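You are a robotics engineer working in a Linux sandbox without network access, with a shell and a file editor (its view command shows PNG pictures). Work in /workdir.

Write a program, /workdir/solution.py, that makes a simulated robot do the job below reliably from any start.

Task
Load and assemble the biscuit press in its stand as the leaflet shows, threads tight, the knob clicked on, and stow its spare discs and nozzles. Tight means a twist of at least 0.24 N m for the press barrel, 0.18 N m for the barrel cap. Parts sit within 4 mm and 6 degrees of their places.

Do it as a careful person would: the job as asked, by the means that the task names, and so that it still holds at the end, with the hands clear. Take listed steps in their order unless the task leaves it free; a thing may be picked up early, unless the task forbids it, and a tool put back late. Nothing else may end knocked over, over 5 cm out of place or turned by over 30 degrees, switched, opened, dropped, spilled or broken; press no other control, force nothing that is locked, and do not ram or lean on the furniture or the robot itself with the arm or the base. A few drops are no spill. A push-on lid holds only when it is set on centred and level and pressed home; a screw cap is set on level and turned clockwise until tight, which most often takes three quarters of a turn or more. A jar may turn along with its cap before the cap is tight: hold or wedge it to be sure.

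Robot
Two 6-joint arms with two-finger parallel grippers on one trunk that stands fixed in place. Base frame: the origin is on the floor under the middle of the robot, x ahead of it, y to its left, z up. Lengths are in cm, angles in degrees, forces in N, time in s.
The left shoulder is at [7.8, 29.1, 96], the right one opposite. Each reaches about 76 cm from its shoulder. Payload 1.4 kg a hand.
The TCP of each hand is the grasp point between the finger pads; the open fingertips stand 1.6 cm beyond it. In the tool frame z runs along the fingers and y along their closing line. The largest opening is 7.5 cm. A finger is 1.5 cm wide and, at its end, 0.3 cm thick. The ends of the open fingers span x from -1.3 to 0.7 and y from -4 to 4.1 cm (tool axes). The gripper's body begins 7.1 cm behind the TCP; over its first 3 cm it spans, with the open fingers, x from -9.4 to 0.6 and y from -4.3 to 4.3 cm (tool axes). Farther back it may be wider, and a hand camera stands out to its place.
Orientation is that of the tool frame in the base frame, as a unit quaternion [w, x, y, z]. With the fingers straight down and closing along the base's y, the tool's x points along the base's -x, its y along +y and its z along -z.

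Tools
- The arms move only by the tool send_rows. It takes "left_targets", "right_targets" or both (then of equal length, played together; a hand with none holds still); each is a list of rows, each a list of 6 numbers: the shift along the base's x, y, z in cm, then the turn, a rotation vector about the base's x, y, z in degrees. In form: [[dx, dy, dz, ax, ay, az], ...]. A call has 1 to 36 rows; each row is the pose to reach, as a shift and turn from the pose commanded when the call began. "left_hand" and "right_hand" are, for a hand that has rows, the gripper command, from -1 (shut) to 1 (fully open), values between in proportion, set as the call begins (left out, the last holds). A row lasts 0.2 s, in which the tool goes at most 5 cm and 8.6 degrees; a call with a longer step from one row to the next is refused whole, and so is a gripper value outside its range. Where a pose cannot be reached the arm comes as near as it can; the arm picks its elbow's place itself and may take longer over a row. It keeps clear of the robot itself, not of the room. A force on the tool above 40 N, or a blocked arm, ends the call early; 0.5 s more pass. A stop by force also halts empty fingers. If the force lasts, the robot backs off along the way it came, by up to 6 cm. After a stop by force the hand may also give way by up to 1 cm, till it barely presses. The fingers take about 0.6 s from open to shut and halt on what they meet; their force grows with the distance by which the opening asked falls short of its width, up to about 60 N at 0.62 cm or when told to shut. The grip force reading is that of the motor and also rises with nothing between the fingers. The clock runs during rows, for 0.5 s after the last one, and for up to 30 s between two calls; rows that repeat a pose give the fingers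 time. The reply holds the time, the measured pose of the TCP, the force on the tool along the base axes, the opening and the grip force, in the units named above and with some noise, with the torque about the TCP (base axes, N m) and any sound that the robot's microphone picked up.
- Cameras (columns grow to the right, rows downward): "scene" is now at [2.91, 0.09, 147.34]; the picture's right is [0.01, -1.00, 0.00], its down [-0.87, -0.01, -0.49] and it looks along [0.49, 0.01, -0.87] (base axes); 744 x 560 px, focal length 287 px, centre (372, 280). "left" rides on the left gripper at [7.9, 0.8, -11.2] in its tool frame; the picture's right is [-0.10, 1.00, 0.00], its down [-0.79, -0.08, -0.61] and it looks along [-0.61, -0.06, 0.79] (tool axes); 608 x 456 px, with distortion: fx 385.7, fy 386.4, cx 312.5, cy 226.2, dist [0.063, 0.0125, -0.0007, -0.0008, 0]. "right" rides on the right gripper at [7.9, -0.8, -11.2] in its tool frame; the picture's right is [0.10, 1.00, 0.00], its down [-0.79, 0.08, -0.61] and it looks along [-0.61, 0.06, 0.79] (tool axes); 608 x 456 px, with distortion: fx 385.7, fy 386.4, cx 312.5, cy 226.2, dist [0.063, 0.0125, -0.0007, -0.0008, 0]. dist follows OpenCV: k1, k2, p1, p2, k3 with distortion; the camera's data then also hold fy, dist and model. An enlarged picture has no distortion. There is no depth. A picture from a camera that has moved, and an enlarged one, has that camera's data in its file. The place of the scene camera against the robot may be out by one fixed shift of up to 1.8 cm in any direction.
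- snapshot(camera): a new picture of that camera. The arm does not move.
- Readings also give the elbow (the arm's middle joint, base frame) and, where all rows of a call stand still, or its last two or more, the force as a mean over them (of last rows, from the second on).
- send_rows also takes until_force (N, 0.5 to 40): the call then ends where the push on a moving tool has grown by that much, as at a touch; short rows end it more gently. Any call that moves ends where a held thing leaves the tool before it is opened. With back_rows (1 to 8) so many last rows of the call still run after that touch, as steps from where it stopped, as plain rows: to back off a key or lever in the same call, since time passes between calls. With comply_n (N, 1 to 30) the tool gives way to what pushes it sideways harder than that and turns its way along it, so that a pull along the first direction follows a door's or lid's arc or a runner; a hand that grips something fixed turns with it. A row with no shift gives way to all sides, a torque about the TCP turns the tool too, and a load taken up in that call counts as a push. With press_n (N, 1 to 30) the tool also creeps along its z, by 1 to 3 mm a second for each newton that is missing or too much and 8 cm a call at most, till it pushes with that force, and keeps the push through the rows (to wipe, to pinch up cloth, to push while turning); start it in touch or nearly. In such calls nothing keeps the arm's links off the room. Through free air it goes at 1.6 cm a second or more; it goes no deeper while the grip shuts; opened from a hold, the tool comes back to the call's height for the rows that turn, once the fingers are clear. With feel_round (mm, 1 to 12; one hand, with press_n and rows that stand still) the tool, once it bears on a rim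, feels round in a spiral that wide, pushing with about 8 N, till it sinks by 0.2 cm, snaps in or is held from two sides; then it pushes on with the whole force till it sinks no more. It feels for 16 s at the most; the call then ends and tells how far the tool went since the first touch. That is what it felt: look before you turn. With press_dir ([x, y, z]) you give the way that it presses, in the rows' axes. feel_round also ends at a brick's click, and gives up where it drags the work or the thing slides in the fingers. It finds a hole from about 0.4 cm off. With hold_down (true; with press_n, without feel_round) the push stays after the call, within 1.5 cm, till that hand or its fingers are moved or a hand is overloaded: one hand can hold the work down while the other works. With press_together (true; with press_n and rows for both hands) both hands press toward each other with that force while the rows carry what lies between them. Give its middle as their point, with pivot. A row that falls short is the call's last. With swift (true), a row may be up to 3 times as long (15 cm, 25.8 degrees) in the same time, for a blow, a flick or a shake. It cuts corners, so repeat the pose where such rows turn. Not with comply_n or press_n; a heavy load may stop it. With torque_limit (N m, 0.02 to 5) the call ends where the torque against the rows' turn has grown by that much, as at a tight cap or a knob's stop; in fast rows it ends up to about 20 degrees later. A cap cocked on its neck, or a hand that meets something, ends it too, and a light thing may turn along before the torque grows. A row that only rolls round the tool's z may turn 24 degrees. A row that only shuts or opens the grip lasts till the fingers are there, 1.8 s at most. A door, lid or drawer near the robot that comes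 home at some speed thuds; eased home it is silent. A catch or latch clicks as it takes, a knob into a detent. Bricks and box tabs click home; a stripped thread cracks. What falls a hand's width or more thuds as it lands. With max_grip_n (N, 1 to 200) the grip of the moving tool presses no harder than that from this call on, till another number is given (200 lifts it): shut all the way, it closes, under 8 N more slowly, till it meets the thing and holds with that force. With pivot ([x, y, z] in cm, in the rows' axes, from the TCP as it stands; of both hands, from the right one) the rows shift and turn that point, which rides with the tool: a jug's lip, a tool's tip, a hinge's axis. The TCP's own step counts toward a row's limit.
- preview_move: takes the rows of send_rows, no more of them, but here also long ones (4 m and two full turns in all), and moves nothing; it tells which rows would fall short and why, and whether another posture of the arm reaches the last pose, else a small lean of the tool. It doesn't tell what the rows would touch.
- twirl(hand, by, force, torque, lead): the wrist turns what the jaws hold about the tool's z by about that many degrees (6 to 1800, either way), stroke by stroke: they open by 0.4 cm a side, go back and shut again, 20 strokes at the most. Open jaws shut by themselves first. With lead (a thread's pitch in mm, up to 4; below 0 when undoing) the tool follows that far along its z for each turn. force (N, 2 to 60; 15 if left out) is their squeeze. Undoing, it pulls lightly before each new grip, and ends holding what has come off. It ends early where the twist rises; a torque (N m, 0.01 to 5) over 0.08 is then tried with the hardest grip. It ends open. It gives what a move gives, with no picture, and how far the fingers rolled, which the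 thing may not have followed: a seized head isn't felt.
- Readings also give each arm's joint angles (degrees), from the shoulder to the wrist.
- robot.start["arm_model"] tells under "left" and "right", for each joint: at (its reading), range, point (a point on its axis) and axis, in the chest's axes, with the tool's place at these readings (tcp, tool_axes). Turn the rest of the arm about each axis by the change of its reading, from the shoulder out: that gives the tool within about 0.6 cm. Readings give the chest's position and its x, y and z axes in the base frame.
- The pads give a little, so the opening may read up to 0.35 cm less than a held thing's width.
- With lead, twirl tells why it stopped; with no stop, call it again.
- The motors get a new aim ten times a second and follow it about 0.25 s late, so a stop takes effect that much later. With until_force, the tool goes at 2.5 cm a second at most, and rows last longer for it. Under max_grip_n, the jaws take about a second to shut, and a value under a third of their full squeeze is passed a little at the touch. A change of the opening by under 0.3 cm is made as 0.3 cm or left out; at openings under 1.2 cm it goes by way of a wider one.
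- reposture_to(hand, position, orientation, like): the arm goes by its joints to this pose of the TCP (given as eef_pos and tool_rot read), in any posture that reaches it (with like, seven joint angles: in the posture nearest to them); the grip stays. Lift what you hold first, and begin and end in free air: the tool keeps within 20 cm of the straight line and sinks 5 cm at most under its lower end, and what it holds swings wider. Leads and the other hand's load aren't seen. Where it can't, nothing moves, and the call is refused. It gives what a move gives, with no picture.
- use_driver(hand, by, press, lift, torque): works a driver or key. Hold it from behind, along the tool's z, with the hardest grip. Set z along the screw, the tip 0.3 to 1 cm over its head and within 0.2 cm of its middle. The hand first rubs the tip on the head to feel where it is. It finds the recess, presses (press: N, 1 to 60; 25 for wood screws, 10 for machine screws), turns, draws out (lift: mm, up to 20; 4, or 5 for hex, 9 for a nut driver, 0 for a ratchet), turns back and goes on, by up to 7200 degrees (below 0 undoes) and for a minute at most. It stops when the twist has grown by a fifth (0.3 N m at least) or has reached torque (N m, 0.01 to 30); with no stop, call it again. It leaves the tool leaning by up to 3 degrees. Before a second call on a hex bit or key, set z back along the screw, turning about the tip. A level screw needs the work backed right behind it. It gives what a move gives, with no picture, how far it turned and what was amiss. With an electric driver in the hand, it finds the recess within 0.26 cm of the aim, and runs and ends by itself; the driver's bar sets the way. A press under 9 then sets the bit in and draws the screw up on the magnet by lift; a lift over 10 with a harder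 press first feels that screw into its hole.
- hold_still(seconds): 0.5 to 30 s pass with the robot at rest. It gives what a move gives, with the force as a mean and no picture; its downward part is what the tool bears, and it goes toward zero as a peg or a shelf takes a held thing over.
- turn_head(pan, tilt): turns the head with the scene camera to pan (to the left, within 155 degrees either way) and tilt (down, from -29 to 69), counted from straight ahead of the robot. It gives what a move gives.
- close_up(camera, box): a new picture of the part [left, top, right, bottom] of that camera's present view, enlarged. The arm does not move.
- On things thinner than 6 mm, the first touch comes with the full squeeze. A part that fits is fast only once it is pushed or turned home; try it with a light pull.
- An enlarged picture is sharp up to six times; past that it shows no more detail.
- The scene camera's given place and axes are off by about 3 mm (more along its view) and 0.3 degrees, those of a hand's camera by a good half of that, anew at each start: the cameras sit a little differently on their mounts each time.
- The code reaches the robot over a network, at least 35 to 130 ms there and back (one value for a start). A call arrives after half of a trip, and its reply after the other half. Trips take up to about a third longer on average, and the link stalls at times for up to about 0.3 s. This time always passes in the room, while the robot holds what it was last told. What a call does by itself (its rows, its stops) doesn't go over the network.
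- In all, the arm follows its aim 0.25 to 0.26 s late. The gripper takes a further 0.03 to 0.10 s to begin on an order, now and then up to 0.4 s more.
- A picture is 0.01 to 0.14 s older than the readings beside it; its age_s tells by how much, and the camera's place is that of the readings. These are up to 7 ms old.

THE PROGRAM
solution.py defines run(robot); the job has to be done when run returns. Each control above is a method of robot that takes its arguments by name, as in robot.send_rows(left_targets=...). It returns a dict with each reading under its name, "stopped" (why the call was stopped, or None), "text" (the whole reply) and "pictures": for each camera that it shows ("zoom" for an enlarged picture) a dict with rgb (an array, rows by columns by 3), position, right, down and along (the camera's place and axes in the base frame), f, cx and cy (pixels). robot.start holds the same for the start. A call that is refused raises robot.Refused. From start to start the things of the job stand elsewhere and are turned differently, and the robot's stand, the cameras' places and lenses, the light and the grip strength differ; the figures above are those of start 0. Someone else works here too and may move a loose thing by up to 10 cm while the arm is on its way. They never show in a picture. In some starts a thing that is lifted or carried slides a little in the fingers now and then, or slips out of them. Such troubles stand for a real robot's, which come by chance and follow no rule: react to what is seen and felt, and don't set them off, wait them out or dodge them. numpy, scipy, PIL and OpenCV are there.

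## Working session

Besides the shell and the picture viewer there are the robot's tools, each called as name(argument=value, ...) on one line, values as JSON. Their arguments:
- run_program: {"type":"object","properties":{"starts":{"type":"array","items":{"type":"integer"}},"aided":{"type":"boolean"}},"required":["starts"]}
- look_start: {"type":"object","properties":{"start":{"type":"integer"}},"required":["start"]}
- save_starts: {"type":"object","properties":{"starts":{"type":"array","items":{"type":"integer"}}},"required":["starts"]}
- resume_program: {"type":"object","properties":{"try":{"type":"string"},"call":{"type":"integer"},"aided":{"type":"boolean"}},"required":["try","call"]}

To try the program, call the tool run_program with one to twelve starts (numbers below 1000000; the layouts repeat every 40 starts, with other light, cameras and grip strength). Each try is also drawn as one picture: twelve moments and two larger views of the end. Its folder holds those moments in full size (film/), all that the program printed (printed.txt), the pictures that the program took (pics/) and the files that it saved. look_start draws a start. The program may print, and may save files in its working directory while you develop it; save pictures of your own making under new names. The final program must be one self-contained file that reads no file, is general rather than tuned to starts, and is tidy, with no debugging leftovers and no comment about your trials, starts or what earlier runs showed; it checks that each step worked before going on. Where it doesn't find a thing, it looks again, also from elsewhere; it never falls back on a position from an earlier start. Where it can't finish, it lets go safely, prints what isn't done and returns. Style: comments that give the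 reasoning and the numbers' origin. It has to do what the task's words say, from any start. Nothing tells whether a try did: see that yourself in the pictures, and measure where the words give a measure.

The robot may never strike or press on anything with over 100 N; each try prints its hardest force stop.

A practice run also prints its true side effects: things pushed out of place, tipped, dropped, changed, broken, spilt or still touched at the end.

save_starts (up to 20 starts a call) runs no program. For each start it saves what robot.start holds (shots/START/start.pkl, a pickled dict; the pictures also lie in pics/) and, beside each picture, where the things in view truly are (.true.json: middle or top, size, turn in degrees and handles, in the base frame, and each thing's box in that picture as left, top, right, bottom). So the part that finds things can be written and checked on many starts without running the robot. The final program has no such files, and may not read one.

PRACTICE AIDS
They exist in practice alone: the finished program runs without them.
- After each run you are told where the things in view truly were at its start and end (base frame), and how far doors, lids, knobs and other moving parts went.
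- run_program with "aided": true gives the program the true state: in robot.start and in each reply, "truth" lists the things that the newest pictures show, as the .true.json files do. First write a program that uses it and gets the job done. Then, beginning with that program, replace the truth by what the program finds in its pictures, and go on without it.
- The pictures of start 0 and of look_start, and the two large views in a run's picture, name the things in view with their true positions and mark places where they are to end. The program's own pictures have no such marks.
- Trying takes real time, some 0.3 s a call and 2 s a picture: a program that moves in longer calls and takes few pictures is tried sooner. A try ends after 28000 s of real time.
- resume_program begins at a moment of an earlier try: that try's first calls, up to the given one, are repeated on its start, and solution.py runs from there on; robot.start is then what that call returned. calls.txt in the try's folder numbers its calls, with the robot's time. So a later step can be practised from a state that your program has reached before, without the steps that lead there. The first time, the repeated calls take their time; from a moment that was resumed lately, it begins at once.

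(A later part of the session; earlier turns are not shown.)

```bash
cd /workdir; cat src/e_arm.py src/h_world.py
```

```text
# ---------------------------------------------------------------------------
# Arms. Moves are planned in joint angles, because the joints' friction and the
# errors of their readings both belong to single joints.
# ---------------------------------------------------------------------------

# Link lengths and joint ranges as robot.start["arm_model"] gives them.
UPPER_ARM, FOREARM, WRIST, HAND = 26.4, np.array([24.5, 0, 6]), 7.4, np.array([4.4, 0, 16.63])
ROLL_MOTOR = np.array([6.8, 0, -WRIST])     # the middle of the motor that stands out ahead of the wrist
LOWEST = np.array([-148, -88, 2, -88, 2, -118.0])
HIGHEST = np.array([173, 118, 175, 88, 178, 118.0])
DOWN = np.diag([-1.0, 1, -1])
PARKED = np.array([-45, 0, 95, 80, 90, 0.0])    # swung outward, clear of the head camera's view of the table
# Friction makes each joint stop this many degrees short of its aim, moving up and moving down.
DRAG = np.array([[0.35, 1.55, 0.75, 1.2, 1.05, 0.85], [0.35, 1.75, 1.45, 1.15, 1.05, 0.85]])
STIFFNESS = np.array([1.4, 1.4, 1.4, 0.175, 0.175, 0.175])      # N m for each degree that a joint trails its aim
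FULL_OPENING = 7.5
TIP = np.array([0, 0, 1.6])     # midway between the fingertips' ends, in the tool frame
TIP_CORNERS = TIP + np.outer((-0.69, 0.69), X)


class Failure(Exception):
    """A step did not work out."""


class Stopped(Failure):
    """The robot ended a move early."""


class Link:
    """The robot, with its latest readings at hand."""

    def __init__(self, robot):
        self.robot, self.reading = robot, dict(robot.start)

    def call(self, control, **arguments):
        try:
            reply = getattr(self.robot, control)(**arguments)
        except self.robot.Refused as refusal:
            raise Failure(f"the robot refused a call: {refusal}") from refusal
        self.reading.update(reply)
        return reply


class Arm:
    def __init__(self, link, name):
        self.link, self.name, self.side = link, name, 1 if name == "right" else -1
        self.base = np.array(link.reading["chest position"]) + (6, -30 * self.side, 0)
        self.aim, self.drag = self.joints, DRAG.copy()
        shot, q = link.reading["pictures"][name], self.read("tool_rot")
        self.mount = inv(pose(self.read("eef_pos"), Rotation.from_quat(np.roll(q, -1)).as_matrix())) @ camera_pose(shot)
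        self.mount_doubt = spread(0.16, 0.15)
        # What the readings miss: an offset for each joint, a shift of the whole arm against the
        # head camera, and a small remainder that holds only near the posture of the last picture.
        self.error = np.zeros(15)
        self.doubt = np.diag(np.r_[[2.5] * 6, [1.0] * 3, [0.15] * 3, [0.3] * 3] ** 2)
        self.looked_from = self.joints
        self.load, self.hold = None, None       # the part in the hand, and its pose in the tool frame
        self.taken_from, self.held_width = None, 0.0

    def read(self, key):
        return np.array(self.link.reading[f"{self.name}_{key}"], float)

    @property
    def joints(self):
        return np.delete(self.read("joint angles"), 2)

    @property
    def opening(self):
        return float(self.read("opening"))

    @property
    def touches(self):
        """Whether the hand bears on something. In free air the upward force reads within 1.2 N of zero."""
        return self.read("contact_force")[2] > 1.6

    @property
    def has_lost_load(self):
        return self.load is not None and (self.opening < self.held_width / 2 or self.read("finger_force") < 1)

    def support(self):
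        """The upward force on the hand, as a mean over a short rest."""
        self.play([self.aim] * 4)
        return self.read("mean force")[2]

    def chain(self, q):
        """Elbow, wrist, tool pose and roll motor for joint angles (or an array of them), taken at face value."""
        q0, q1, q2, q3, q4, q5 = np.moveaxis(q, -1, 0)
        turret = about(2, self.side * q0)
        elbow = self.base + turret @ (2 * X) + turret @ about(1, q1) @ (UPPER_ARM * Z)
        wrist = elbow + turret @ about(1, q1 + q2 - 90) @ FOREARM
        pitch = turret @ about(1, q1 + q2 + q3 - 180)
        R = pitch @ about(0, self.side * (90 - q4)) @ about(2, -self.side * q5) @ DOWN
        return elbow, wrist, pose(wrist - pitch @ (WRIST * Z) + R @ HAND, R), wrist + pitch @ ROLL_MOTOR

    def tool(self, q=None, error=None):
        """Where the tool truly is at these readings."""
        q, error = self.joints if q is None else q, self.error if error is None else error
        return nudged(self.chain(q + error[:6])[2], np.r_[error[6:9], 0, 0, 0] + error[9:])

    def solve(self, T):
        """The readings at which the tool truly is at T (NaN out of reach); undoes tool()."""
        T = nudged(T, -np.r_[self.error[6:9], 0, 0, 0] - self.error[9:])
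        x, y, z = np.moveaxis(T[..., :3, 3] - T[..., :3, :3] @ HAND - self.base, -1, 0)
        azimuth = np.degrees(np.arctan2(y, x))
        M = about(2, -azimuth) @ T[..., :3, :3] @ DOWN
        pitch, roll = np.arctan2(M[..., 0, 2], M[..., 2, 2]), np.arctan2(M[..., 1, 0], M[..., 1, 1])
        out, up = np.hypot(x, y) - 2 + WRIST * np.sin(pitch), z + WRIST * np.cos(pitch)
        span, forearm = np.hypot(out, up), norm(FOREARM)
        with np.errstate(invalid="ignore"):
            q1 = np.arctan2(out, up) - np.arccos((UPPER_ARM ** 2 + span ** 2 - forearm ** 2) / (2 * UPPER_ARM * span))
            q2 = np.arccos((span ** 2 - UPPER_ARM ** 2 - forearm ** 2) / (2 * UPPER_ARM * forearm))
        q2 = q2 + np.arctan2(FOREARM[2], FOREARM[0])
        q4 = np.pi / 2 + self.side * np.arcsin(np.clip(M[..., 1, 2], -1, 1))
        q = [self.side * np.radians(azimuth), q1, q2, pitch + np.pi - q1 - q2, q4, -self.side * roll]
        return np.degrees(np.stack(q, -1)) - self.error[:6]

    # -- learning the errors from pictures --

    def camera(self):
        """The hand camera's pose, its covariance, and how the pose depends on the errors."""
        kept = np.exp(-norm((self.joints - self.looked_from) / (40, 40, 40, 60, 60, 120)))
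        fade = np.r_[np.ones(9), np.full(6, kept)]
        self.error, self.doubt = self.error * fade, self.doubt * np.outer(fade, fade)
        self.doubt[9:, 9:] += spread(0.15, 0.3) * (1 - kept ** 2) + spread(0.02, 0.04)
        self.looked_from = self.joints
        T = self.tool() @ self.mount
        H = np.array([step_between(T, self.tool(error=self.error + 0.01 * e) @ self.mount) for e in np.eye(15)]).T * 100
        return T, H @ self.doubt @ H.T, H

    def learn(self, expected, found, found_covariance):
        T, covariance, H = expected
        gain = self.doubt @ H.T @ np.linalg.inv(covariance)
        self.error = self.error + gain @ step_between(T, found)
        self.doubt = self.doubt - gain @ (covariance - found_covariance) @ gain.T

    # -- moving --

    def play(self, aims, opening=None, **options):
        """Sends joint aims as rows, with more rows between them where a step would be too long."""
        if opening is not None:
            options[f"{self.name}_hand"] = float(np.clip(2 * opening / FULL_OPENING - 1, -1, 1))
        # A row may be 5 cm and 8.6 degrees long. A load is carried at half that speed, so it doesn't fly far if it slips.
        rows, last, longest = [], self.aim, (2.3, 6) if self.load else (4.5, 8)
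        for aim in aims:
            tenths = self.chain(np.linspace(last, aim, 11))[2]
            steps = np.array([step_between(a, b) for a, b in zip(tenths, tenths[1:])]) * 10
            count = int(max(norm(steps[:, :3], axis=1).max() / longest[0], norm(steps[:, 3:], axis=1).max() / longest[1])) + 1
            rows += list(np.linspace(last, aim, count + 1)[1:])
            last = aim
        for first in range(0, len(rows), 36):
            start, batch = self.chain(self.aim)[2], np.array(rows[first:first + 36])
            targets = [step_between(start, T).tolist() for T in self.chain(batch)[2]]
            reply = self.link.call("send_rows", **{f"{self.name}_targets": targets}, **options)
            self.aim = batch[-1]
            if reply["stopped"]:
                self.reset_aim()
                raise Stopped(f"the {self.name} arm was stopped: {reply['stopped']}")
        return reply

    def reset_aim(self):
        """Rows count from the commanded pose, which gets uncertain by a stop or a row that falls short; this commands a known one."""
        self.aim = self.joints
        T = self.chain(self.aim)[2]
        with suppress(Failure):
            self.link.call("reposture_to", hand=self.name, position=T[:3, 3].tolist(), like=self.read("joint angles").tolist(),
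                           orientation=np.roll(Rotation.from_matrix(T[:3, :3]).as_quat(), 1).tolist())

    def lead(self, direction):
        """How far ahead of the joints the aim has to be for them to move that way."""
        return np.where(direction > 0, self.drag[0], self.drag[1]) * np.sign(direction)

    def rest(self, q):
        """The aim in the middle of the friction's dead band, where the joints stick firmly at q."""
        return q + (self.drag[0] - self.drag[1]) / 2

    def strain(self, q, force):
        """How far the aim has to lie beyond the joint angles q for the TCP to push with a force."""
        levers = np.degrees(self.chain(q + 0.01 * np.eye(6))[2][:, :3, 3] - self.chain(q)[2][:3, 3])       # in metres
        return levers @ force / STIFFNESS

    def give(self, q):
        """By how many cm the aim has to lead the TCP for each newton of a downward push."""
        return norm((self.chain(q + self.strain(q, -Z))[2] - self.chain(q)[2])[:3, 3])

    def pulse(self, q, force):
        """Pushes straight down from the joint angles q for a second, and eases off within the same call:
        the robot takes an arm for blocked if a call ends with its aim far ahead."""
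        return self.play([q + self.strain(q, -push * Z) for push in (force / 2, *[force] * 5, 5, 5)])

    def bear_down(self, path, force, **options):
        """Takes the joints from the first point of a path through the others, pushing straight down, and keeps the push."""
        aims = [q + self.lead(np.sign(q - before)) + self.strain(q, -force * Z) for before, q in zip(path, path[1:])]
        return self.play(aims + aims[-1:] * 2, **options)

    def follow(self, path, **options):
        """Takes the joints through a path, each led by its drag in the direction that it moves.
        What the joints miss at its end corrects the drag for the next move, unless something holds them up."""
        aims, at, way = [], self.joints, np.zeros(6)
        for q in path:
            moving = np.abs(q - at) > 0.06
            way = np.where(moving, np.sign(q - at), way)
            lead = np.where(way == 0, self.rest(np.zeros(6)), self.lead(way))
            if not aims:
                aims.append(at + lead)
            at = np.where(moving, q, at)
            aims.append(at + lead)
        reply = self.play(aims + [aims[-1]] * 2 + [self.rest(at)], **options)
        if self.has_lost_load:
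            raise Failure(f"the {self.load.name} has slipped out of the fingers")
        if not self.touches:
            short = np.clip((at - self.joints) * way, -0.4, 0.4)
            self.drag = np.clip(self.drag + 0.6 * short * np.array([way > 0, way < 0]), 0.4 * DRAG, 1.3 * DRAG + 0.3)
        return reply

    def line(self, T, pitch=1.5, **options):
        """Takes the tool straight to T, by pitch (cm) a row."""
        start = self.tool()
        step = step_between(start, T)
        count = int(max(norm(step[:3]) / pitch, norm(step[3:]) / 5)) + 1
        path = self.solve(np.array([nudged(start, step * (k + 1) / count) for k in range(count)]))
        if np.isnan(path).any():
            raise Failure(f"the {self.name} arm cannot reach that far")
        return self.follow(path, **options)

    def by_wrist(self, q, point, goal):
        """q with the wrist's joints changed so that a point of the tool comes over goal, at much the same height."""
        def place(joints):
            return apply(self.tool(joints), point) * (1, 1, 0.6)
        J = np.array([place(q + e) - place(q) for e in np.eye(6)[3:]]).T
        miss = np.r_[goal[:2] - place(q)[:2], 0]
        return q + np.r_[0, 0, 0, np.linalg.solve(J.T @ J + np.diag([0.002, 0.002, 0.02]), J.T @ miss)]

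    def settle(self, T, point=TIP, tolerance=(0.06, 0.12)):
        """Creeps up on T until a point of the tool is within tolerance, sideways and in height. The big joints
        move in jerks of a millimetre or two, so the last bit is left to the wrist."""
        goal = apply(T, point)
        for count in range(12):
            sideways, height = np.multiply(tolerance, max(count - 4, 1))        # if that takes long, less will do
            miss = goal - apply(self.tool(), point)
            if norm(miss[:2]) > max(sideways, 0.3) or abs(miss[2]) > height or count < 7 and norm(step_between(self.tool(), T)[3:]) > 1.2:
                self.line(T)
            elif norm(miss[:2]) > sideways:
                self.follow([self.by_wrist(self.joints, point, goal)])
            else:
                return
        if norm(goal - apply(self.tool(), point)) > 0.8:
            self.reset_aim()
            raise Failure(f"the {self.name} hand does not get where it should")

    def rise(self, height):
        """Lifts the hand straight up or, at full stretch, by swinging the whole arm up: about 1.2 degrees for each cm."""
        T = drawn_up(self.tool(), height)
        if self.solve(T)[2] > 22:
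            self.line(T, 0.8)
        else:
            self.follow([self.joints - (0, 1.2 * height, 0, 0, 0, 0)])

    def set_fingers(self, opening, force=200):
        self.play([self.aim] * (7 if opening == 0 or force < 8 else 3), opening, max_grip_n=force)


class World:
    """What is known of the room, and the looks and free moves that keep it up to date."""

    def __init__(self, robot):
        self.link, self.parts = Link(robot), make_parts()
        self.arms = [Arm(self.link, name) for name in ("left", "right")]
        self.room, self.stand, self.hues = Room(self.parts), self.parts["stand"], {}
        self.glimpses = []      # places where a search was unsure, and a closer look may tell

    def picture(self, camera, box=None):
        if box is None:
            shot = self.link.call("snapshot", camera=camera)["pictures"][camera]
        else:
            shot = self.link.call("close_up", camera=camera, box=[float(edge) for edge in box])["pictures"]["zoom"]
        picture = Picture(shot, self.hues.get(camera))
        self.hues.setdefault(camera, picture.table_hue)
        return picture

    # -- the head camera --

    def enlarged(self, centre, half):
        """The head camera's close-up of the table within half (cm, along x and y) of a point."""
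        view = self.overview
        corners = view.pixel([(centre[0] + i * half[0], centre[1] + j * half[1], self.room.table) for i in (-1, 1) for j in (-1, 1)])
        size = np.minimum(max(np.ptp(corners, axis=0) / (4, 3)) * np.array([4, 3]), view.size)
< truncated lines 288-339 >
...            if part.pose is None and part.name != "saucer" and not (part.carrier is rack and rack.pose is None)]

    def spot_missing(self, pictures, others=()):
        for part in self.missing():
            self.spot(pictures, part, others)

    def survey(self):
        """Finds the table and the parts with the head camera, the arms swung out of its way; then calibrates the arms."""
        room = self.room
        for arm in self.arms:
            arm.reset_aim()
            arm.follow(np.linspace(arm.joints, PARKED, 4)[1:])
        self.link.call("turn_head", pan=0, tilt=58)
        self.overview, room.table = self.picture("scene"), USUAL_TABLE
        chart_table(room, self.overview, [])
        tiles = self.tiles()
        fit, lean = self.find_stand(tiles)
        fit = Fit(fit.picture, self.stand, spread(3, (lean, lean, 3)), fit.others).refine()
        self.stand.pose, room.table = upright(fit.pose[:3, 3], heading(fit.pose[:3, 0])), fit.pose[2, 3]
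        self.spot_missing(tiles)
        chart_table(room, self.overview, room.bodies())
        for arm in self.arms:
            self.calibrate(arm)

    def find_stand(self, tiles):
        """A fit of the stand, by the head camera or else by a hand's, and by how many degrees that camera may be off level."""
        fit = self.spot(tiles, self.stand)
        if fit:
            return fit, 0.2
        for picture, hand in self.sweep():
            fits = search(picture, self.stand, self.room, [hand])
            fit = self.accept(self.stand, [Fit(picture, Body(self.stand.solids, f.pose), spread(2, 3), [hand]).refine() for f in fits])
            if fit:
                return fit, 3
        raise Failure("the stand is not in sight")

    def look_round(self):
        """Checks with the head camera where the loose things are, and searches for those that are gone."""
        for arm in self.arms:
            self.park(arm)
        tiles = self.tiles()
        for part in self.room.bodies():
            if part.pose is None or part.seat is not None or part.name == "saucer" or part.carrier is self.parts["drying block"]:
                continue
            if part.laid_out is None:       # it may lie any way, which takes a close look to tell
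                part.leads, part.pose, part.ghost = part.leads + [part.middle], None, Body(part.solids, part.pose)
            elif part.pose[0, 3] > PLATE_EDGE + 7:      # the plate hides what is nearer
                others = self.room.bodies(part)
                self.accept(part, [Fit(tile, part, lying(0.7, 5), neighbours(tile, part, others)).slide(1.0).refine() for tile in tiles])
            elif part.not_at and norm(part.middle - part.not_at[-1]) < 1:
                part.pose = None
        self.spot_missing(tiles)
        if self.stand.pose is None:
            self.find_stand([])
        self.move_with_stand()

    def seek(self, part):
        """Follows the leads to a fallen part with a hand's camera. Two more looks, from two sides, have to bear out
        a find; unless they do so clearly, the other leads are followed too and the best find counts."""
        if not part.leads:
            return
        best, found = GLIMPSED * 0.7, None
        while part.leads and best < FOUND:
            place = part.leads.pop(0)
            arm = self.nearer(place)
            for picture in self.views(arm, place, 28, 2):
                picture.pose, bodies = arm.tool() @ arm.mount, [body for body in self.in_view(arm) if body is not part]
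                if self.accept(part, list(search_fallen(picture, part, self.room, bodies, place)), GLIMPSED):
                    part.pose = self.come_to_rest(part)     # one picture shows a lean toward the camera poorly
                    looks = (self.sight(arm, look, part, spread(0.6, 4), 1.6) for look in self.views(arm, part.middle, 22, 3))
                    merits = [merit(fit, part) for fit in islice(filter(None, looks), 2)]
                    if len(merits) == 2 and np.mean(merits) > best:
                        best, found = np.mean(merits), self.come_to_rest(part)
                        break
                    part.not_at.append(part.middle)
            part.pose = found
        if found is not None:
            part.leads, part.ghost = [], None

    def come_to_rest(self, part):
        """A part's measured pose, made exact if it is close to one in which the part rests on the table.
        With nothing near to lean on, it has to be in such a pose, however the pictures make it out."""
        T, corners = part.pose, apply(part.pose, part.corners)
        alone = all(gaps_to(body, corners, np.zeros(len(corners))).min() > 1 for body in self.room.bodies(part))
        axes = [about(2, heading(T[:3, 2])) @ (abs(rest[0, 2]), 0, sign * rest[2, 2])
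                for rest in resting_poses(part) for sign in ((1, -1) if part.two_sided else (1,))]
        R = swing(T[:3, 2], min(axes, key=lambda axis: angle(T[:3, 2], axis))) @ T[:3, :3]
        exact = pose(part.middle - R[:, 2] * part.height / 2, R)
        gap = apply(exact, part.corners)[:, 2].min() - self.room.table
        return lifted(exact, -gap) if angle(T[:3, 2], R[:, 2]) < (25 if alone else 7) and abs(gap) < (1 if alone else 0.45) else T

    def sweep(self):
        """Yields hand camera pictures, each with the hand in it, until all the table within reach has been in clear view.
        Places where something was glimpsed come first, then those near the robot, which the head camera can't see."""
        room, aimed_at = self.room, []
        unseen = np.array([(x, y, room.table) for x in range(18, 68, 4) for y in range(-44, 45, 4)])
        unseen = unseen[(room.look_up(room.beyond, unseen[:, :2]) < 3) & (room.look_up(room.backdrop, unseen[:, :2]) > 2)]
        while self.glimpses or len(unseen):
            point, unseen = (self.glimpses.pop(), unseen) if self.glimpses else (unseen[0], unseen[1:])
            if any(norm(point - other) < 2 for other in aimed_at):
                continue
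            aimed_at.append(point)
            arm = self.nearer(point)
            for picture in self.views(arm, point, 30, 1):
                picture.pose, hand = arm.tool() @ arm.mount, self.in_view(arm)[-1]
                clear = np.pad(~covered_by(picture, [hand], 25)[35:-35, 35:-35], 35)
                columns, rows = picture.pixel(unseen).clip(0, picture.size - 1).astype(int).T
                hidden = ~clear[rows, columns] | (room.open_view(arm, arm.tool(), unseen) < 2)
                unseen = unseen[hidden | (norm(unseen - point, axis=1) > 24)]
                yield picture, hand

    def find_missing(self):
        """Searches with the hands' cameras: where a lead points, then all over."""
        for part in self.parts.values():
            self.seek(part)
        for picture, hand in self.sweep() if self.missing() else ():
            self.spot_missing([picture], [hand])
            for part in self.parts.values():
                self.seek(part)
            if not self.missing():
                break
        self.glimpses = []
        for part in self.missing():
            if part.period != 360:      # perhaps it has fallen over
                part.laid_out = None

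    # -- free moves --

    def balls(self, arm):
        hand = hand_balls(arm.opening)
        return np.vstack([hand, load_balls(arm.load, arm.hold)]) if arm.load else hand

    def go(self, arm, q):
        if np.isnan(q).any():
            raise Failure(f"the {arm.name} arm cannot reach that far")
        for rise in (0, 3, 3):      # a hand that is hemmed in first rises out of that
            if rise:
                arm.rise(rise)
            path = self.room.route(arm, q, self.balls(arm), self.room.bodies())
            if path:
                return arm.follow(path)
        raise Failure(f"there is no clear way for the {arm.name} arm")

    def other(self, arm):
        return self.arms[arm is self.arms[0]]

    def nearer(self, point):
        return min(self.arms, key=lambda arm: norm(arm.base - point))

    def keep_still(self, arm):
        """Leaves an arm at its work, for the other one to steer round."""
        self.room.busy = {arm: arm_balls(arm, arm.joints[None], self.balls(arm))}

    def park(self, arm):
        if arm not in self.room.busy and np.abs(arm.joints - PARKED).max() > 3:
            self.go(arm, PARKED)

    def bring(self, arm, T):
        """Takes a hand to T, the other arm out of the way first."""
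        self.park(self.other(arm))
        if norm(step_between(arm.tool(), T)) > 0.1:
            self.go(arm, arm.solve(T))

    # -- the hand cameras --

    def in_view(self, arm):
        """All that a hand's camera may see, its own fingers and their load included."""
        if arm.load:
            arm.load.pose = arm.tool() @ arm.hold
        hands = [Body(finger_solids(each.opening), each.tool(), held=each is arm) for each in (*self.room.busy, arm)]
        return self.room.bodies() + hands + [arm.load] * bool(arm.load)

    def sight(self, arm, picture, part, covariance, reach):
        """Fits a part that stands in the room, and corrects both its pose and the arm's errors by that.
        Returns the fit, or None if the part is not seen there."""
        expected = arm.camera()
        picture.pose = expected[0]
        fit = track(picture, part, covariance, neighbours(picture, part, self.in_view(arm)), reach, expected[1])
        if fit.score < TRACKED or fit.seen < min(2 * part.radius, 8):
            return None
        arm.learn(expected, fit.camera, fit.camera_covariance)
        picture.pose = arm.tool() @ arm.mount
        part.pose = picture.pose @ inv(fit.camera) @ fit.pose
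        return fit

    def sight_stand(self, arm, picture, shift=0.1, reach=1.0):
        found = self.sight(arm, picture, self.stand, spread((shift, shift, 0.01), (0.01, 0.01, 4 * shift)), reach)
        self.move_with_stand()
        return found is not None

    def sight_work(self, arm, part):
        """Takes a look at the stand or, where that is out of view, at a part that sits in it."""
        picture = self.picture(arm.name)
        if not self.sight_stand(arm, picture):
            before = part.pose
            self.sight(arm, picture, part, spread((0.1, 0.1, 0.3), 0.3), 0.6)
            self.stand.pose = pose((part.pose - before)[:3, 3]) @ self.stand.pose
            self.move_with_stand()

    def move_with_stand(self):
        self.stand.pose = upright((*self.stand.pose[:2, 3], self.room.table), heading(self.stand.pose[:3, 0]))
        for part in self.parts.values():
            if part.seat is not None:
                part.pose = self.stand.pose @ part.seat

    def sight_load(self, arm, picture):
        """Measures how the load sits in the hand. It can slide and pivot between the pads, but hardly across them."""
        picture.pose, axes = arm.tool() @ arm.mount, block_diag(*[arm.tool()[:3, :3]] * 2)
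        firm, slid = (axes @ doubt @ axes.T for doubt in (spread((0.15, 0.1, 0.1), (0.7, 1.5, 0.7)), spread((0.6, 0.2, 0.6), (2, 6, 2))))
        part, others = arm.load, neighbours(picture, arm.load, self.in_view(arm))
        shape = Body(squashed_dough(arm.hold[1, :3], arm.opening + 0.08), part.pose, True) if part.name == "dough" else part
        fit = track(picture, shape, firm, others, 1.2, if_moved=slid)
        if fit.score > TRACKED:
            arm.hold, part.pose = inv(arm.tool()) @ fit.pose, fit.pose
        return fit.score > TRACKED

    def sight_fingers(self, arm, picture):
        """The camera sits some 2 mm from its given place on the hand; the fingers in its picture show how."""
        picture.pose = arm.mount
        fit = Fit(picture, Body(finger_solids(arm.opening), pose()), EXACT, [], arm.mount_doubt).slide(0.6).refine()
        if fit.score > FOUND:
            arm.mount, arm.mount_doubt = fit.camera, fit.camera_covariance + spread(0.02, 0.02)

    def views(self, arm, point, distance, count, slant=25):
        """Takes the hand's camera to so many viewpoints in turn, each from another side and about slant degrees
        from straight above, and yields their pictures of a point."""
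        R = (about(2, np.arange(0, 360, 15))[:, None] @ about(1, np.array([-30, -15, 0, 15, 30])) @ DOWN).reshape(-1, 3, 3)
        sights = arm.mount[:3, 3] + distance * unit(np.array([-0.45, 0, 0.9]))      # between the fingers, ahead of their tips
        tools = pose(point - R @ sights, R)
        steep = angle_from_down(R @ unit(sights - arm.mount[:3, 3]))
        costs = self.room.cost(arm, tools, hand_balls(FULL_OPENING), self.room.bodies(), 5) * 3 + ((steep - slant) / (10 + 0.4 * slant)) ** 2
        costs += np.clip(25 - self.room.open_view(arm, tools, point), 0, None) ** 2 / 40
        for _ in range(count if np.isfinite(costs.min()) else 0):
            best = tools[costs.argmin()]
            costs += [4 * np.exp(-(norm(step_between(best, T)[3:]) / 50) ** 2) for T in tools]
            self.bring(arm, best)
            if not arm.load and arm.opening < FULL_OPENING - 1:
                arm.set_fingers(FULL_OPENING)
            yield self.picture(arm.name)

    def look_out(self, arm, tool, seat, part=None):
        """A pose near tool from which the hand's camera sees the stand around a seat, and the top of a part in it."""
        marks = [apply(self.stand.pose, ring_points(3.4, BOARD + 0.7, 12, seat[:2, 3]))]
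        if part:
            marks.append(apply(part.pose, part.corners[part.corners[:, 2] > part.height - 0.05][::2]))
        riders = [(b.solids, inv(arm.tool() @ arm.mount) @ b.pose) for b in self.in_view(arm) if b.held]
        back = unit(tool[:3, 0] * (1, 1, 0))
        shifts = np.array([a * back + b * np.cross(Z, back) for a in (0, -2, -4, 3, 6, 9, 12, 16) for b in (0, -3.5, 3.5)])
        tools = pose(shifts) @ tool
        costs = 0.02 * norm(shifts, axis=1) + 0.02 * self.room.cost(arm, tools, self.balls(arm), self.room.bodies())
        for k in np.flatnonzero(np.isfinite(costs)):
            view = inv(tools[k] @ arm.mount)
            placed = riders + [(b.solids, view @ b.pose) for b in self.room.bodies() if b.name != "barrel"]
            for points in (apply(view, mark) for mark in marks):
                framed = (np.abs(points[:, :2]) < points[:, 2:] * (0.72, 0.52)).all(1)
                costs[k] -= min((framed & (cast(placed, unit(points))[0] > norm(points, axis=1) - 0.4)).mean(), 0.45)
        return tools[costs.argmin()]

    def calibrate(self, arm):
        """Looks at the stand from two postures, which shows most of what an arm's joint readings miss."""
        seen = 0
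        for picture in self.views(arm, self.stand.middle, 30, 6):
            self.sight_fingers(arm, picture)
            seen += self.sight_stand(arm, picture, 0.02, 1.5 if seen else 6)
            if seen == 2:
                return
        if not seen:
            raise Failure(f"the {arm.name} hand's camera does not find the stand")
```

```bash
cd /workdir; cat src/i_handle.py src/g_survey.py
```

```text
# ---------------------------------------------------------------------------
# Handling: picking a part up, and setting it down or into its place.
# ---------------------------------------------------------------------------

HOVER = 4.0         # a hand stops this far above its work to look


def spiral(count, pitch):
    """The shift for a further try at a hole. The tries spread evenly, like the seeds in a sunflower."""
    return about(2, 137.5 * count) @ X * pitch * np.sqrt(count)


class Grasp:
    """One way to move a part: the arm, the tool's pose in the part's frame, the opening that the part
    asks for, and the part's pose where it is let go."""

    def __init__(self, arm, grip, width, target, cost):
        self.arm, self.grip, self.width, self.target, self.cost = arm, grip, width, target, cost


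class Handler(World):
    def grip_costs(self, arm, poses, grips, opening, rise, bodies):
        """What each grip costs on a part at each pose, there and on the way up from there."""
        tools, balls = poses[:, None] @ grips, hand_balls(opening)
        costs = self.room.cost(arm, tools, balls, bodies) + (angle_from_down(tools[..., :3, 2]) / 31) ** 2
        for height in (1.5, rise):
            fine = np.isfinite(costs)
            above = drawn_up(tools[fine], height)
            blind = self.room.open_view(arm, above, tools[fine][:, :3, 3]) < 8
            costs[fine] += 0.4 * self.room.cost(arm, above, balls, bodies) + 1.5 * blind
        return costs

    def plan(self, part, source, targets, rise, choice, target_costs=0.0):
        """The best grasp that takes a part from the source pose to one of the targets by one of a choice of grips,
        or None. The part's symmetry leaves the hand's direction free at either end, so each is chosen by itself."""
        (grips, costs, width), alike = choice, likenesses(part)
        sources, ends = source @ alike, (np.array(targets)[:, None] @ alike).reshape(-1, 4, 4)
        best, others = None, self.room.bodies(part)
        for arm in self.arms:
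            take = self.grip_costs(arm, sources, grips, min(width + 2, FULL_OPENING), HOVER + 1, others + [Body(part.solids, source)])
            fine = np.isfinite(take)
            take[fine] += 0.4 * self.room.cost(arm, (sources[:, None] @ grips)[fine], hand_balls(width), others)      # once shut
            usable = np.isfinite(take).any(0)
            if not usable.any():
                continue
            put = self.grip_costs(arm, ends, grips[usable], width + 0.8, rise, others)
            put += np.repeat(np.broadcast_to(target_costs, len(targets)), len(alike))[:, None]
            total = costs[usable] + take[:, usable].min(0) + put.min(0)
            k = total.argmin()
            if np.isfinite(total[k]) and (best is None or total[k] < best.cost):
                grip = grips[usable][k]
                swings = np.nan_to_num(cdist(arm.solve(sources @ grip), arm.solve(ends @ grip)))        # among equals, the shortest way
                pairs = take[:, usable][:, k, None] + put[:, k] + 0.001 * swings
                first, last = np.unravel_index(pairs.argmin(), pairs.shape)
                best = Grasp(arm, alike[first] @ grip, width, ends[last] @ inv(alike[first]), total[k])
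        return best

    def free_spots(self, part):
        """Upright poses on bare table, well apart from each other and from all things."""
        room = self.room
        xy = np.stack(np.meshgrid(np.arange(24, 62, 2.0), np.arange(-36, 42, 2.0)), -1).reshape(-1, 2)
        points = np.c_[xy, np.full(len(xy), room.table + 0.3)]
        space = np.min([gaps_to(body, points, np.zeros(len(xy))) for body in room.bodies(part)] + [room.look_up(room.bare, xy)], axis=0)
        worth = np.minimum(space - part.radius, 5) - 0.06 * norm(xy - (part.middle + self.stand.middle)[:2] / 2, axis=1)
        worth[space < part.radius + 1.2] = -np.inf
        spots = []
        while len(spots) < 14 and np.isfinite(worth.max()):
            spots.append(pose((*xy[worth.argmax()], room.table)))
            worth[norm(xy - spots[-1][:2, 3], axis=1) < 7] = -np.inf
        return spots

    def pedestal(self):
        rack = self.parts["drying block"]
        return [] if rack.pose is None else [rack.pose @ pose((*PEDESTAL, 2.2))]

    def lies_flat(self, part, T):
        """Whether a part is a disc that lies face down, and not on the pedestal, which its rim overhangs."""
        return part.height < 0.5 and abs(T[2, 2]) > 0.97 and all(norm((T - top)[:3, 3]) > 1.5 for top in self.pedestal())

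    def grip_choices(self, part, T, target):
        """The kinds of grip, best first, in which a part at pose T can be set into its place."""
        lying_down = abs(T[2, 2]) < 0.7
        if self.lies_flat(part, T):
            return [flat_grips(part)]
        if abs(target[2, 2]) < 0.5:     # the pads square up a disc best by its faces
            return [face_grips(part)] * int(lying_down) + [rim_grips(part, 135)]
        # A barrel that is held askew can't be set on its thread level enough.
        return [] if lying_down and part.name == "barrel" else [rim_grips(part, 45)]

    def stage(self, part, target, rise):
        """Stands a part upright on a free spot from which a hand can take it on to the target.
        Where no hand can do that in one go, turns it over or lays it on its side in a way that makes it possible."""
        def cost(source, end, height, choice):
            return getattr(self.plan(part, source, [end], height, choice), "cost", np.inf)

        spots = self.free_spots(part) + self.pedestal() * (part.name in ("blue disc", "yellow disc"))
        onward = np.array([cost(spot, target, rise, self.grip_choices(part, spot, target)[0]) for spot in spots])
        anyhow = flat_grips(part) if self.lies_flat(part, part.pose) else rim_grips(part, 172.5, anywhere=True)
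        grasp = self.plan(part, part.pose, spots, HOVER, anyhow, onward) if spots else None
        if grasp is None and part.tilt > 120 and np.isfinite(onward).any():
            return self.turn_over(part, anyhow, np.array(spots), onward)
        sides = [(spots[k] @ upright((0, 0, 0), yaw) @ rest, k) for k in np.argsort(onward)[:5] for yaw in range(0, 360, 45)
                 for rest in resting_poses(part) if abs(rest[2, 2]) < 0.5]
        if grasp is None and sides:
            further = [onward[k] + cost(side, spots[k], HOVER, rim_grips(part, 75, anywhere=True)) for side, k in sides]
            grasp = self.plan(part, part.pose, [side for side, _ in sides], HOVER, anyhow, np.minimum(further, 60))
        if grasp is None:
            raise Failure(f"no hand can take the {part.name} where it lies")
        self.pick(part, grasp)
        self.set_down(grasp.arm, grasp.target)

    def meeting(self, giver, taker, spots, onward):
        """Plans how one hand holds out its load, top first, for the other to stand it on one of some spots.
        Returns the load's pose in the air, the taker's grip, and the load's pose on the spot."""
        part, others, alike = giver.load, self.room.bodies(), likenesses(giver.load)
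        grips, costs, width = rim_grips(part, 45)
        grips, balls, ends = grips[costs == 0], hand_balls(width + 2), (spots[:, None] @ alike).reshape(-1, 4, 4)
        put = self.grip_costs(taker, ends, grips, width + 1.6, HOVER, others) + np.repeat(onward, len(alike))[:, None]
        # The taker's fingers have to pass between the giver's.
        gaps = np.array([[(cdist(apply(giver.hold @ spin @ grip, balls[:, :3]), balls[:, :3]) - balls[:, 3] - balls[:, 3:]).min()
                          for grip in grips] for spin in alike])
        spin, grip = np.nonzero((gaps > 0.3) & (gaps > gaps.max(0) - 0.3))
        holds = alike[spin] @ grips[grip]
        places = np.concatenate([pose((x, 4 * giver.side, self.room.table + z), about(2, yaw * giver.side) @ about(1, 90)) @ upright((0, 0, 0), np.arange(0, 360, 15))
                                 for x, z, yaw in product((30, 38), (18, 26), (60, 90, 120))])
        total = 1 / gaps[spin, grip] + put.min(0)[grip]
        for back in (pose(), pose(-6 * Z)):
            total = total + self.room.cost(giver, places @ inv(giver.hold) @ back, balls, others, 3)[:, None]
            total += self.room.cost(taker, places[:, None] @ holds @ back, balls, others, 3)
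        if not np.isfinite(total).any():
            raise Failure(f"the hands cannot pass the {part.name} between them")
        place, k = np.unravel_index(total.argmin(), total.shape)
        return places[place], holds[k], ends[put[:, grip[k]].argmin()] @ inv(alike[spin[k]])

    def turn_over(self, part, choice, spots, onward):
        """Turns over a part that lies upside down, by passing it from one hand to the other."""
        grasp = self.plan(part, part.pose, [part.pose], HOVER, choice)
        if grasp is None:
            raise Failure(f"no hand can take the {part.name} where it lies")
        self.pick(part, grasp)
        giver, taker = grasp.arm, self.other(grasp.arm)
        place, grip, spot = self.meeting(giver, taker, spots, onward)
        self.bring(giver, place @ inv(giver.hold))
        self.sight_load(giver, self.picture(giver.name))
        self.keep_still(giver)
        part.held = False       # to the other hand it is now a thing that stands in the room
        try:
            taker.set_fingers(part.width + 2)
            self.bring(taker, part.pose @ grip @ pose(-6 * Z))
            for back in (2.5, 0, 0):
                self.sight(taker, self.picture(taker.name), part, spread(0.2 + 0.1 * back, 1.5), 0.6 + 0.2 * back)
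                taker.settle(part.pose @ grip @ pose(-back * Z), tolerance=(0.15, 0.2))
            self.close_on(taker, part, part.width)
            taker.taken_from = spot
        finally:
            spare = giver if taker.load else taker
            spare.load, part.held = None, True
            self.keep_still(self.other(spare))
            spare.set_fingers(part.width + 2)
            spare.line(spare.tool() @ pose(-6 * Z), 0.8)
            self.park(spare)
            self.room.busy = {}
        self.set_down(taker, spot)

    def set_down(self, arm, target):
        part = arm.load
        self.bring(arm, lifted(target, 2.5) @ inv(arm.hold))
        self.sight_load(arm, self.picture(arm.name))
        arm.settle(lifted(target, 0.8) @ inv(arm.hold), tolerance=(0.15, 0.4))
        self.lower(arm, lifted(target, -0.3) @ inv(arm.hold))
        self.release(arm, arm.opening + 1.6, HOVER)
        part.pose = pose((*part.pose[:2, 3], target[2, 3]), target[:3, :3])

    def sight_loose(self, arm, picture, part, shift, reach):
        """Fits a part that stands free; whatever it stands on is taken to have moved with it."""
        before = part.pose
        found = self.sight(arm, picture, part, lying(shift, 8, 0.3 if part.tilt < 5 or part.name == "barrel" else 2), reach)
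        for other in self.room.bodies(part):
            if part.carrier and part.carrier in (other, other.carrier):
                other.pose = pose((part.pose - before)[:3, 3] * (1, 1, 0)) @ other.pose
        return found

    def close_in(self, part, grasp):
        """Brings the open fingers round a part, guided by the hand's camera. Tells whether a last look still shows it there."""
        arm = grasp.arm

        def hover_and_look(shift, reach):
            self.bring(arm, drawn_up(part.pose @ grasp.grip, HOVER + 1))
            return self.sight_loose(arm, self.picture(arm.name), part, shift, reach)

        arm.set_fingers(min(grasp.width + 2, FULL_OPENING))
        too_flat = angle_from_down((part.pose @ grasp.grip @ arm.mount)[:3, 2]) > 55       # no view to measure by
        if too_flat or not hover_and_look(1.0, 2.5):
            if not any(self.sight_loose(arm, picture, part, 1.0, 2.5) for picture in self.views(arm, part.middle, 24, 2)):
                part.not_at.append(part.middle)
                raise Failure(f"the {part.name} is not where it was")
            arm.set_fingers(min(grasp.width + 2, FULL_OPENING))
            hover_and_look(0.3, 0.8)
        arm.settle(drawn_up(part.pose @ grasp.grip, 2.5), tolerance=(0.15, 0.4))
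        arm.line(part.pose @ grasp.grip, 0.6)
        return self.sight_loose(arm, self.picture(arm.name), part, 0.3, 0.8) or too_flat

    def pick(self, part, grasp):
        arm = grasp.arm
        if not self.close_in(part, grasp):      # someone may just have moved it
            arm.rise(HOVER + 1)
            self.close_in(part, grasp)
        arm.settle(part.pose @ grasp.grip, tolerance=(0.1, 0.15))
        if self.lies_flat(part, part.pose):        # its rim is only 4 mm high, so the fingertips feel for what it lies on
            self.lower(arm, lifted(part.pose @ grasp.grip, -0.25))
        self.close_on(arm, part, grasp.width)
        arm.rise(HOVER)

    def close_on(self, arm, part, width):
        with suppress(Stopped):     # when the dough yields, the robot may take it for lost
            arm.set_fingers(part.shut, part.squeeze)
        # The pads give, so the opening reads up to 0.35 cm less than the width.
        least = 0 if part.shut else max(width - 0.4, width / 2)
        if arm.read("finger_force") < 2 or not least < arm.opening < width + 0.3:
            raise Failure(f"the fingers did not close on the {part.name}")
        # The pads centre the part between them.
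        arm.hold = inv(arm.tool()) @ part.pose
        arm.hold[1, 3] -= apply(arm.hold, Z * part.grip)[1]
        arm.load, arm.taken_from, arm.held_width = part, part.pose, arm.opening
        part.held, part.seat, part.carrier, part.laid_out = True, None, None, None

    def release(self, arm, opening, rise):
        part = arm.load
        part.pose, part.held, arm.load = arm.tool() @ arm.hold, False, None
        arm.set_fingers(min(opening, FULL_OPENING), part.squeeze)
        arm.rise(rise)

    def lower(self, arm, tool, rim=0.0, hop=0.07):
        """Lowers the hand in short steps until it is at the pose tool or bears on something, and returns
        the height that is left. Above a rim of the given height the wrist keeps the load over its goal.
        Should it hang on that rim, it hops along a spiral: sliding would only drag the loose work along."""
        foot = arm.hold[:3, 3] if arm.load else TIP
        goal, hops, stuck, lowest = apply(tool, foot), 0, 0, np.inf
        while True:
            height = apply(arm.tool(), foot)[2] - goal[2]
            stuck, lowest = (0, height) if height < lowest - 0.1 else (stuck + 1, lowest)
            bears, inside = stuck > 1 and arm.touches or stuck > 3, height < max(rim - 0.6, 0.3)
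            if height < 0.05 or bears and (inside or rim < 0.5 or hops == 6):
                return height
            rise = -min(0.5 if inside else 0.3, height + 0.1) - 0.25 * stuck      # a stuck joint needs a longer pull
            if bears:
                hops, lowest, rise = hops + 1, np.inf, max(0.5, rim + 0.3 - height)
            wander = spiral(hops, hop)
            if inside:
                arm.line(pose(wander + Z * (height + rise)) @ tool, 0.25)
            else:
                arm.follow([arm.by_wrist(arm.solve(lifted(arm.tool(), rise)), foot, goal + wander)])

    def aim(self, arm, seat, height, receiver):
        """Brings the load over its seat at a height, correcting by what the hand's camera sees of both.
        Returns the seat, moved to where the part that receives the load is seen to be."""
        part = arm.load
        self.bring(arm, self.look_out(arm, lifted(self.stand.pose @ seat, height + 1.5) @ inv(arm.hold), seat, receiver))
        received = receiver is None or receiver.name == "barrel"        # its clear wall hardly shows from above
        for look in range(4):
            picture = self.picture(arm.name)
            if not self.sight_stand(arm, picture) and not look:
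                raise Failure("the stand is not where it was")
            if receiver:
                if self.sight(arm, picture, receiver, spread((0.05, 0.05, 0.03), (0.8, 0.8, 1) if receiver.name == "plunger" else 0.3), 0.4):
                    receiver.seat, received = inv(self.stand.pose) @ receiver.pose, True
                seat = pose(np.r_[apply(receiver.seat, Z * receiver.height)[:2], seat[2, 3]], seat[:3, :3])
            self.sight_load(arm, picture)
            target = lifted(self.stand.pose @ seat, height)
            miss = (part.pose - target)[:3, 3]
            if norm(miss[:2]) > 1.5:
                arm.line(lifted(target, 1) @ inv(arm.hold))
            arm.settle(target @ inv(arm.hold), arm.hold[:3, 3], (0.1, 0.3))
            if look and norm(miss) < 0.5:
                break
        if not received:
            raise Failure(f"the {receiver.name} is not seen in its place")
        return seat

    def gauge(self, arm):
        """Looks at the stand and the load together. Returns the picture, and whether it shows the load."""
        picture = self.picture(arm.name)
        self.sight_stand(arm, picture)
        return picture, self.sight_load(arm, picture)

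# ---------------------------------------------------------------------------
# Finding things: the head camera maps the table, the hand cameras look closely.
# ---------------------------------------------------------------------------

FOUND = 0.42            # a fit with a lower score shows something else
GLIMPSED = 0.3          # the same for a find that more looks are to bear out
TRACKED = 0.22          # the same for a fit that begins close to where the thing has to be
USUAL_TABLE = 73.0      # only where the search begins: the stand's apparent size gives the true height


def lying(shift, turn=10.0, lean=0.3):
    """Covariance of a thing on a level top: free to slide and turn, not to rise."""
    return spread((shift, shift, 0.03 + 0.02 * lean), (lean, lean, turn))


def neighbours(picture, body, bodies):
    """Those bodies that may hide this one in the picture or border on it."""
    def cone(b):
        to_middle = apply(b.pose, b.corners.mean(0)) - picture.pose[:3, 3]
        return to_middle, np.degrees(norm(np.ptp(b.corners, axis=0)) / 2 / norm(to_middle))
    direction, width = cone(body)
    return [b for b in bodies if b is not body and (b.held or angle(cone(b)[0], direction) < width + cone(b)[1] + 4)]


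def covered_by(picture, bodies, margin):
    """Mask of the pixels that show these bodies, grown by margin pixels."""
    mask = np.zeros(picture.size[::-1], np.uint8)
    for body in bodies:
        for solid in body.solids:
            corners = apply(inv(picture.pose) @ body.pose, solid.corners)
            if corners[:, 2].max() > 1:
                cv2.fillConvexPoly(mask, cv2.convexHull(picture.project(corners).clip(-3000, 3000).astype(np.int32)), 1)
    return cv2.dilate(mask, np.ones((2 * margin + 1,) * 2, np.uint8)) > 0


def blobs(heat, radius):
    """How much a map stands out at each place as a spot of that radius; wide areas and long lines don't."""
    heat = cv2.GaussianBlur(heat, (0, 0), 0.6 * radius)
    grid = np.stack(np.meshgrid(*map(np.arange, heat.shape[::-1])), -1)
    steps = ring_points(2 * radius, 0, 12)[:6, :2]
    return heat - np.max([sample(heat, grid + step) + sample(heat, grid - step) for step in steps], axis=0) / 2


def colour_spots(picture, part, room, known):
    """Pixels where a spot of a part's colour and size stands out, other than on some known bodies."""
    columns, rows = np.meshgrid(*[np.arange(0, n, 4) for n in picture.size])
    grid = np.stack([columns, rows], -1)
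    ground = picture.at_height(grid, room.table + 0.7 * part.mark).reshape(*rows.shape, 3)
    size = min(part.radius, 7) * picture.focal[0] / 4 / np.median(norm(ground - picture.pose[:3, 3], axis=2))
    heat, table = picture.likeness(part.colour), picture.likeness("table")
    if part.colour == "steel":      # it mirrors the table, so only its edges amid bare table give it away
        heat = heat * np.clip(np.hypot(*np.gradient(picture.light)) * 25 - 0.4, 0, 1) * cv2.blur(table, (int(20 * size) + 1,) * 2)
    if part.colour == "white":      # glare makes the pale table nearly white too
        heat = heat * (1 - table * ~picture.burnt.all(2))
    heat = blobs(cv2.blur(heat * ~covered_by(picture, known, 3), (4, 4))[rows, columns], size)
    # What stands right before a leaflet blends with it on the map, hence the 3 cm of grace.
    heat *= (room.look_up(room.backdrop, ground[..., :2] - (3, 0)) > 0) & (room.look_up(room.beyond, ground[..., :2]) < 4)
    for _ in range(3 if part.radius > 5 else 5):
        peak = np.unravel_index(heat.argmax(), heat.shape)
        if heat[peak] < 0.015:
            return
        heat[norm(grid - grid[peak], axis=2) < 4 * 1.5 * size] = 0
        yield grid[peak]


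def fits_at(picture, part, pixel, rests, floor, doubt, reach, bodies):
    """The best few fits of a part near a pixel, in some poses on a floor of the given height, facing any way."""
    trials = []
    for rest in rests:
        spot, slant = picture.at_height(pixel, floor + apply(rest, Z * part.mark)[2])[0], abs(rest[0, 2])
        for yaw in np.arange(0, 360, 15 / slant) if slant > 0.05 else np.arange(0, part.period or 1, 10):
            body = Body(part.solids, upright((*spot[:2], floor), yaw) @ rest)
            trials.append(Fit(picture, body, doubt, neighbours(picture, body, bodies)).slide(reach))
    return [fit.refine() for fit in sorted(trials, key=lambda f: -f.score)[:3] if fit.score > 0.2]


def search(picture, part, room, bodies):
    """Fits of a part as it was laid out, at each spot of its colour where there is room for it."""
    known = [b for b in bodies if b.held or b.colour == part.colour or part.colour in ("steel", "white")]
    doubt, reach = lying(3, 10, 3 if part.name == "barrel" else 0.3), min(0.6 * part.radius, 2.2) + 0.6
    for pixel in colour_spots(picture, part, room, known):
        for fit in fits_at(picture, part, pixel, [part.laid_out], room.table, doubt, reach, bodies):
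            foot = np.r_[apply(fit.pose, Z * part.height / 2)[:2], room.table + 0.9]
            if all(gaps_to(body, foot[None], np.array([0.5])) > 0 for body in room.bodies(part, part.carrier)):
                yield fit


def search_fallen(picture, part, room, bodies, place=None):
    """Fits of a part at any tilt, on the table or on other things: at each spot of its colour, and round a given place."""
    twins = [b for b in room.bodies(part) if b.colour == part.colour and b.name not in ("barrel", "plunger")]
    spots = [(pixel, min(0.6 * part.radius, 2.2) + 0.8) for pixel in colour_spots(picture, part, room, twins + [b for b in bodies if b.held])]
    for pixel, reach in spots + ([] if place is None else [(picture.pixel([place])[0], 4.0)]):
        floors = [room.table + 0.3]
        for body in room.bodies(part):
            top = apply(body.pose, body.corners)[:, 2].max() - 1
            if np.abs(np.subtract(floors, top)).min() > 1.5 and gaps_to(body, picture.at_height(pixel, top + part.mark), np.zeros(1)) < part.mark + 1:
                floors.append(top)
        for floor in floors:
            for fit in fits_at(picture, part, pixel, resting_poses(part) + leaning_poses(part), floor, spread((3, 3, 1), 8), reach, bodies):
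                # The cap and the ring have the same outline either way up; the way that explains more edges is the true one.
                flipped = Fit(picture, Body(part.solids, fit.pose @ part.end_over_end), spread(0.3, 3), fit.others).refine()
                fit = max(fit, flipped, key=lambda f: f.seen * (f.score - 0.3))
                middle = apply(fit.pose, Z * part.height / 2)
                behind = picture.at_height(picture.pixel([middle]), room.table)[0]      # a leaflet's margin looks like a rod
                if all(norm(middle - twin.middle) > 1.5 for twin in twins) and (part.name != "plunger" or room.gaps_to_backdrop(behind) > 2):
                    yield fit


def merit(fit, part):
    """How surely a fit shows a part: borne out from end to end, wholly in view, and amid bare table."""
    in_view = fit.framed ** 2 * min(fit.seen / (2 * np.ptp(fit.body.corners, axis=0).max()), 1)
    doubts = sum(norm(apply(fit.pose, Z * part.height / 2) - place) < 2 for place in part.not_at)
    return 0.7 ** doubts * fit.score * np.sqrt(min(fit.evenness / 0.8, 1)) * in_view * min(0.4 + fit.colour_share(-1), 1)


def chart_table(room, picture, bodies):
    """Marks from an overview where the table is bare, and where it ends at a leaflet or the wall."""
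    cells = np.stack(np.meshgrid(*map(np.arange, room.SHAPE), indexing="ij"), -1) * room.CELL + room.CORNER
    pixels = picture.pixel(np.c_[cells.reshape(-1, 2), np.full(cells[..., 0].size, room.table)]).reshape(cells.shape)
    top, glare = (norm(picture.hue_off("table"), axis=2) < 0.1) & (picture.light > -0.7), picture.burnt.all(2)
    top = (top & binary_fill_holes(top & ~glare)).astype(np.float32)        # sheer white counts only amid the table's green
    top = cv2.morphologyEx((sample(top, pixels) > 0.5).astype(np.uint8), cv2.MORPH_OPEN, np.ones((3, 5), np.uint8))
    top |= sample(covered_by(picture, bodies, 4).astype(np.float32), pixels) > 0.5
    top = cv2.morphologyEx(top, cv2.MORPH_CLOSE, np.ones((7, 7), np.uint8))
    _, labels, stats, _ = cv2.connectedComponentsWithStats(top)
    top = labels == 1 + stats[1:, cv2.CC_STAT_AREA].argmax()
    in_front = np.maximum.accumulate(top[::-1], axis=0)[::-1] | ~top.any(0)
    outline = cv2.fillConvexPoly(np.ones(room.SHAPE, np.uint8), cv2.convexHull(cv2.findNonZero(top.astype(np.uint8))), 0)
    room.bare, room.beyond = distance_transform_edt(top) * room.CELL, distance_transform_edt(outline) * room.CELL
    room.backdrop = distance_transform_edt(in_front, (0.89, 1)) * room.CELL
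```

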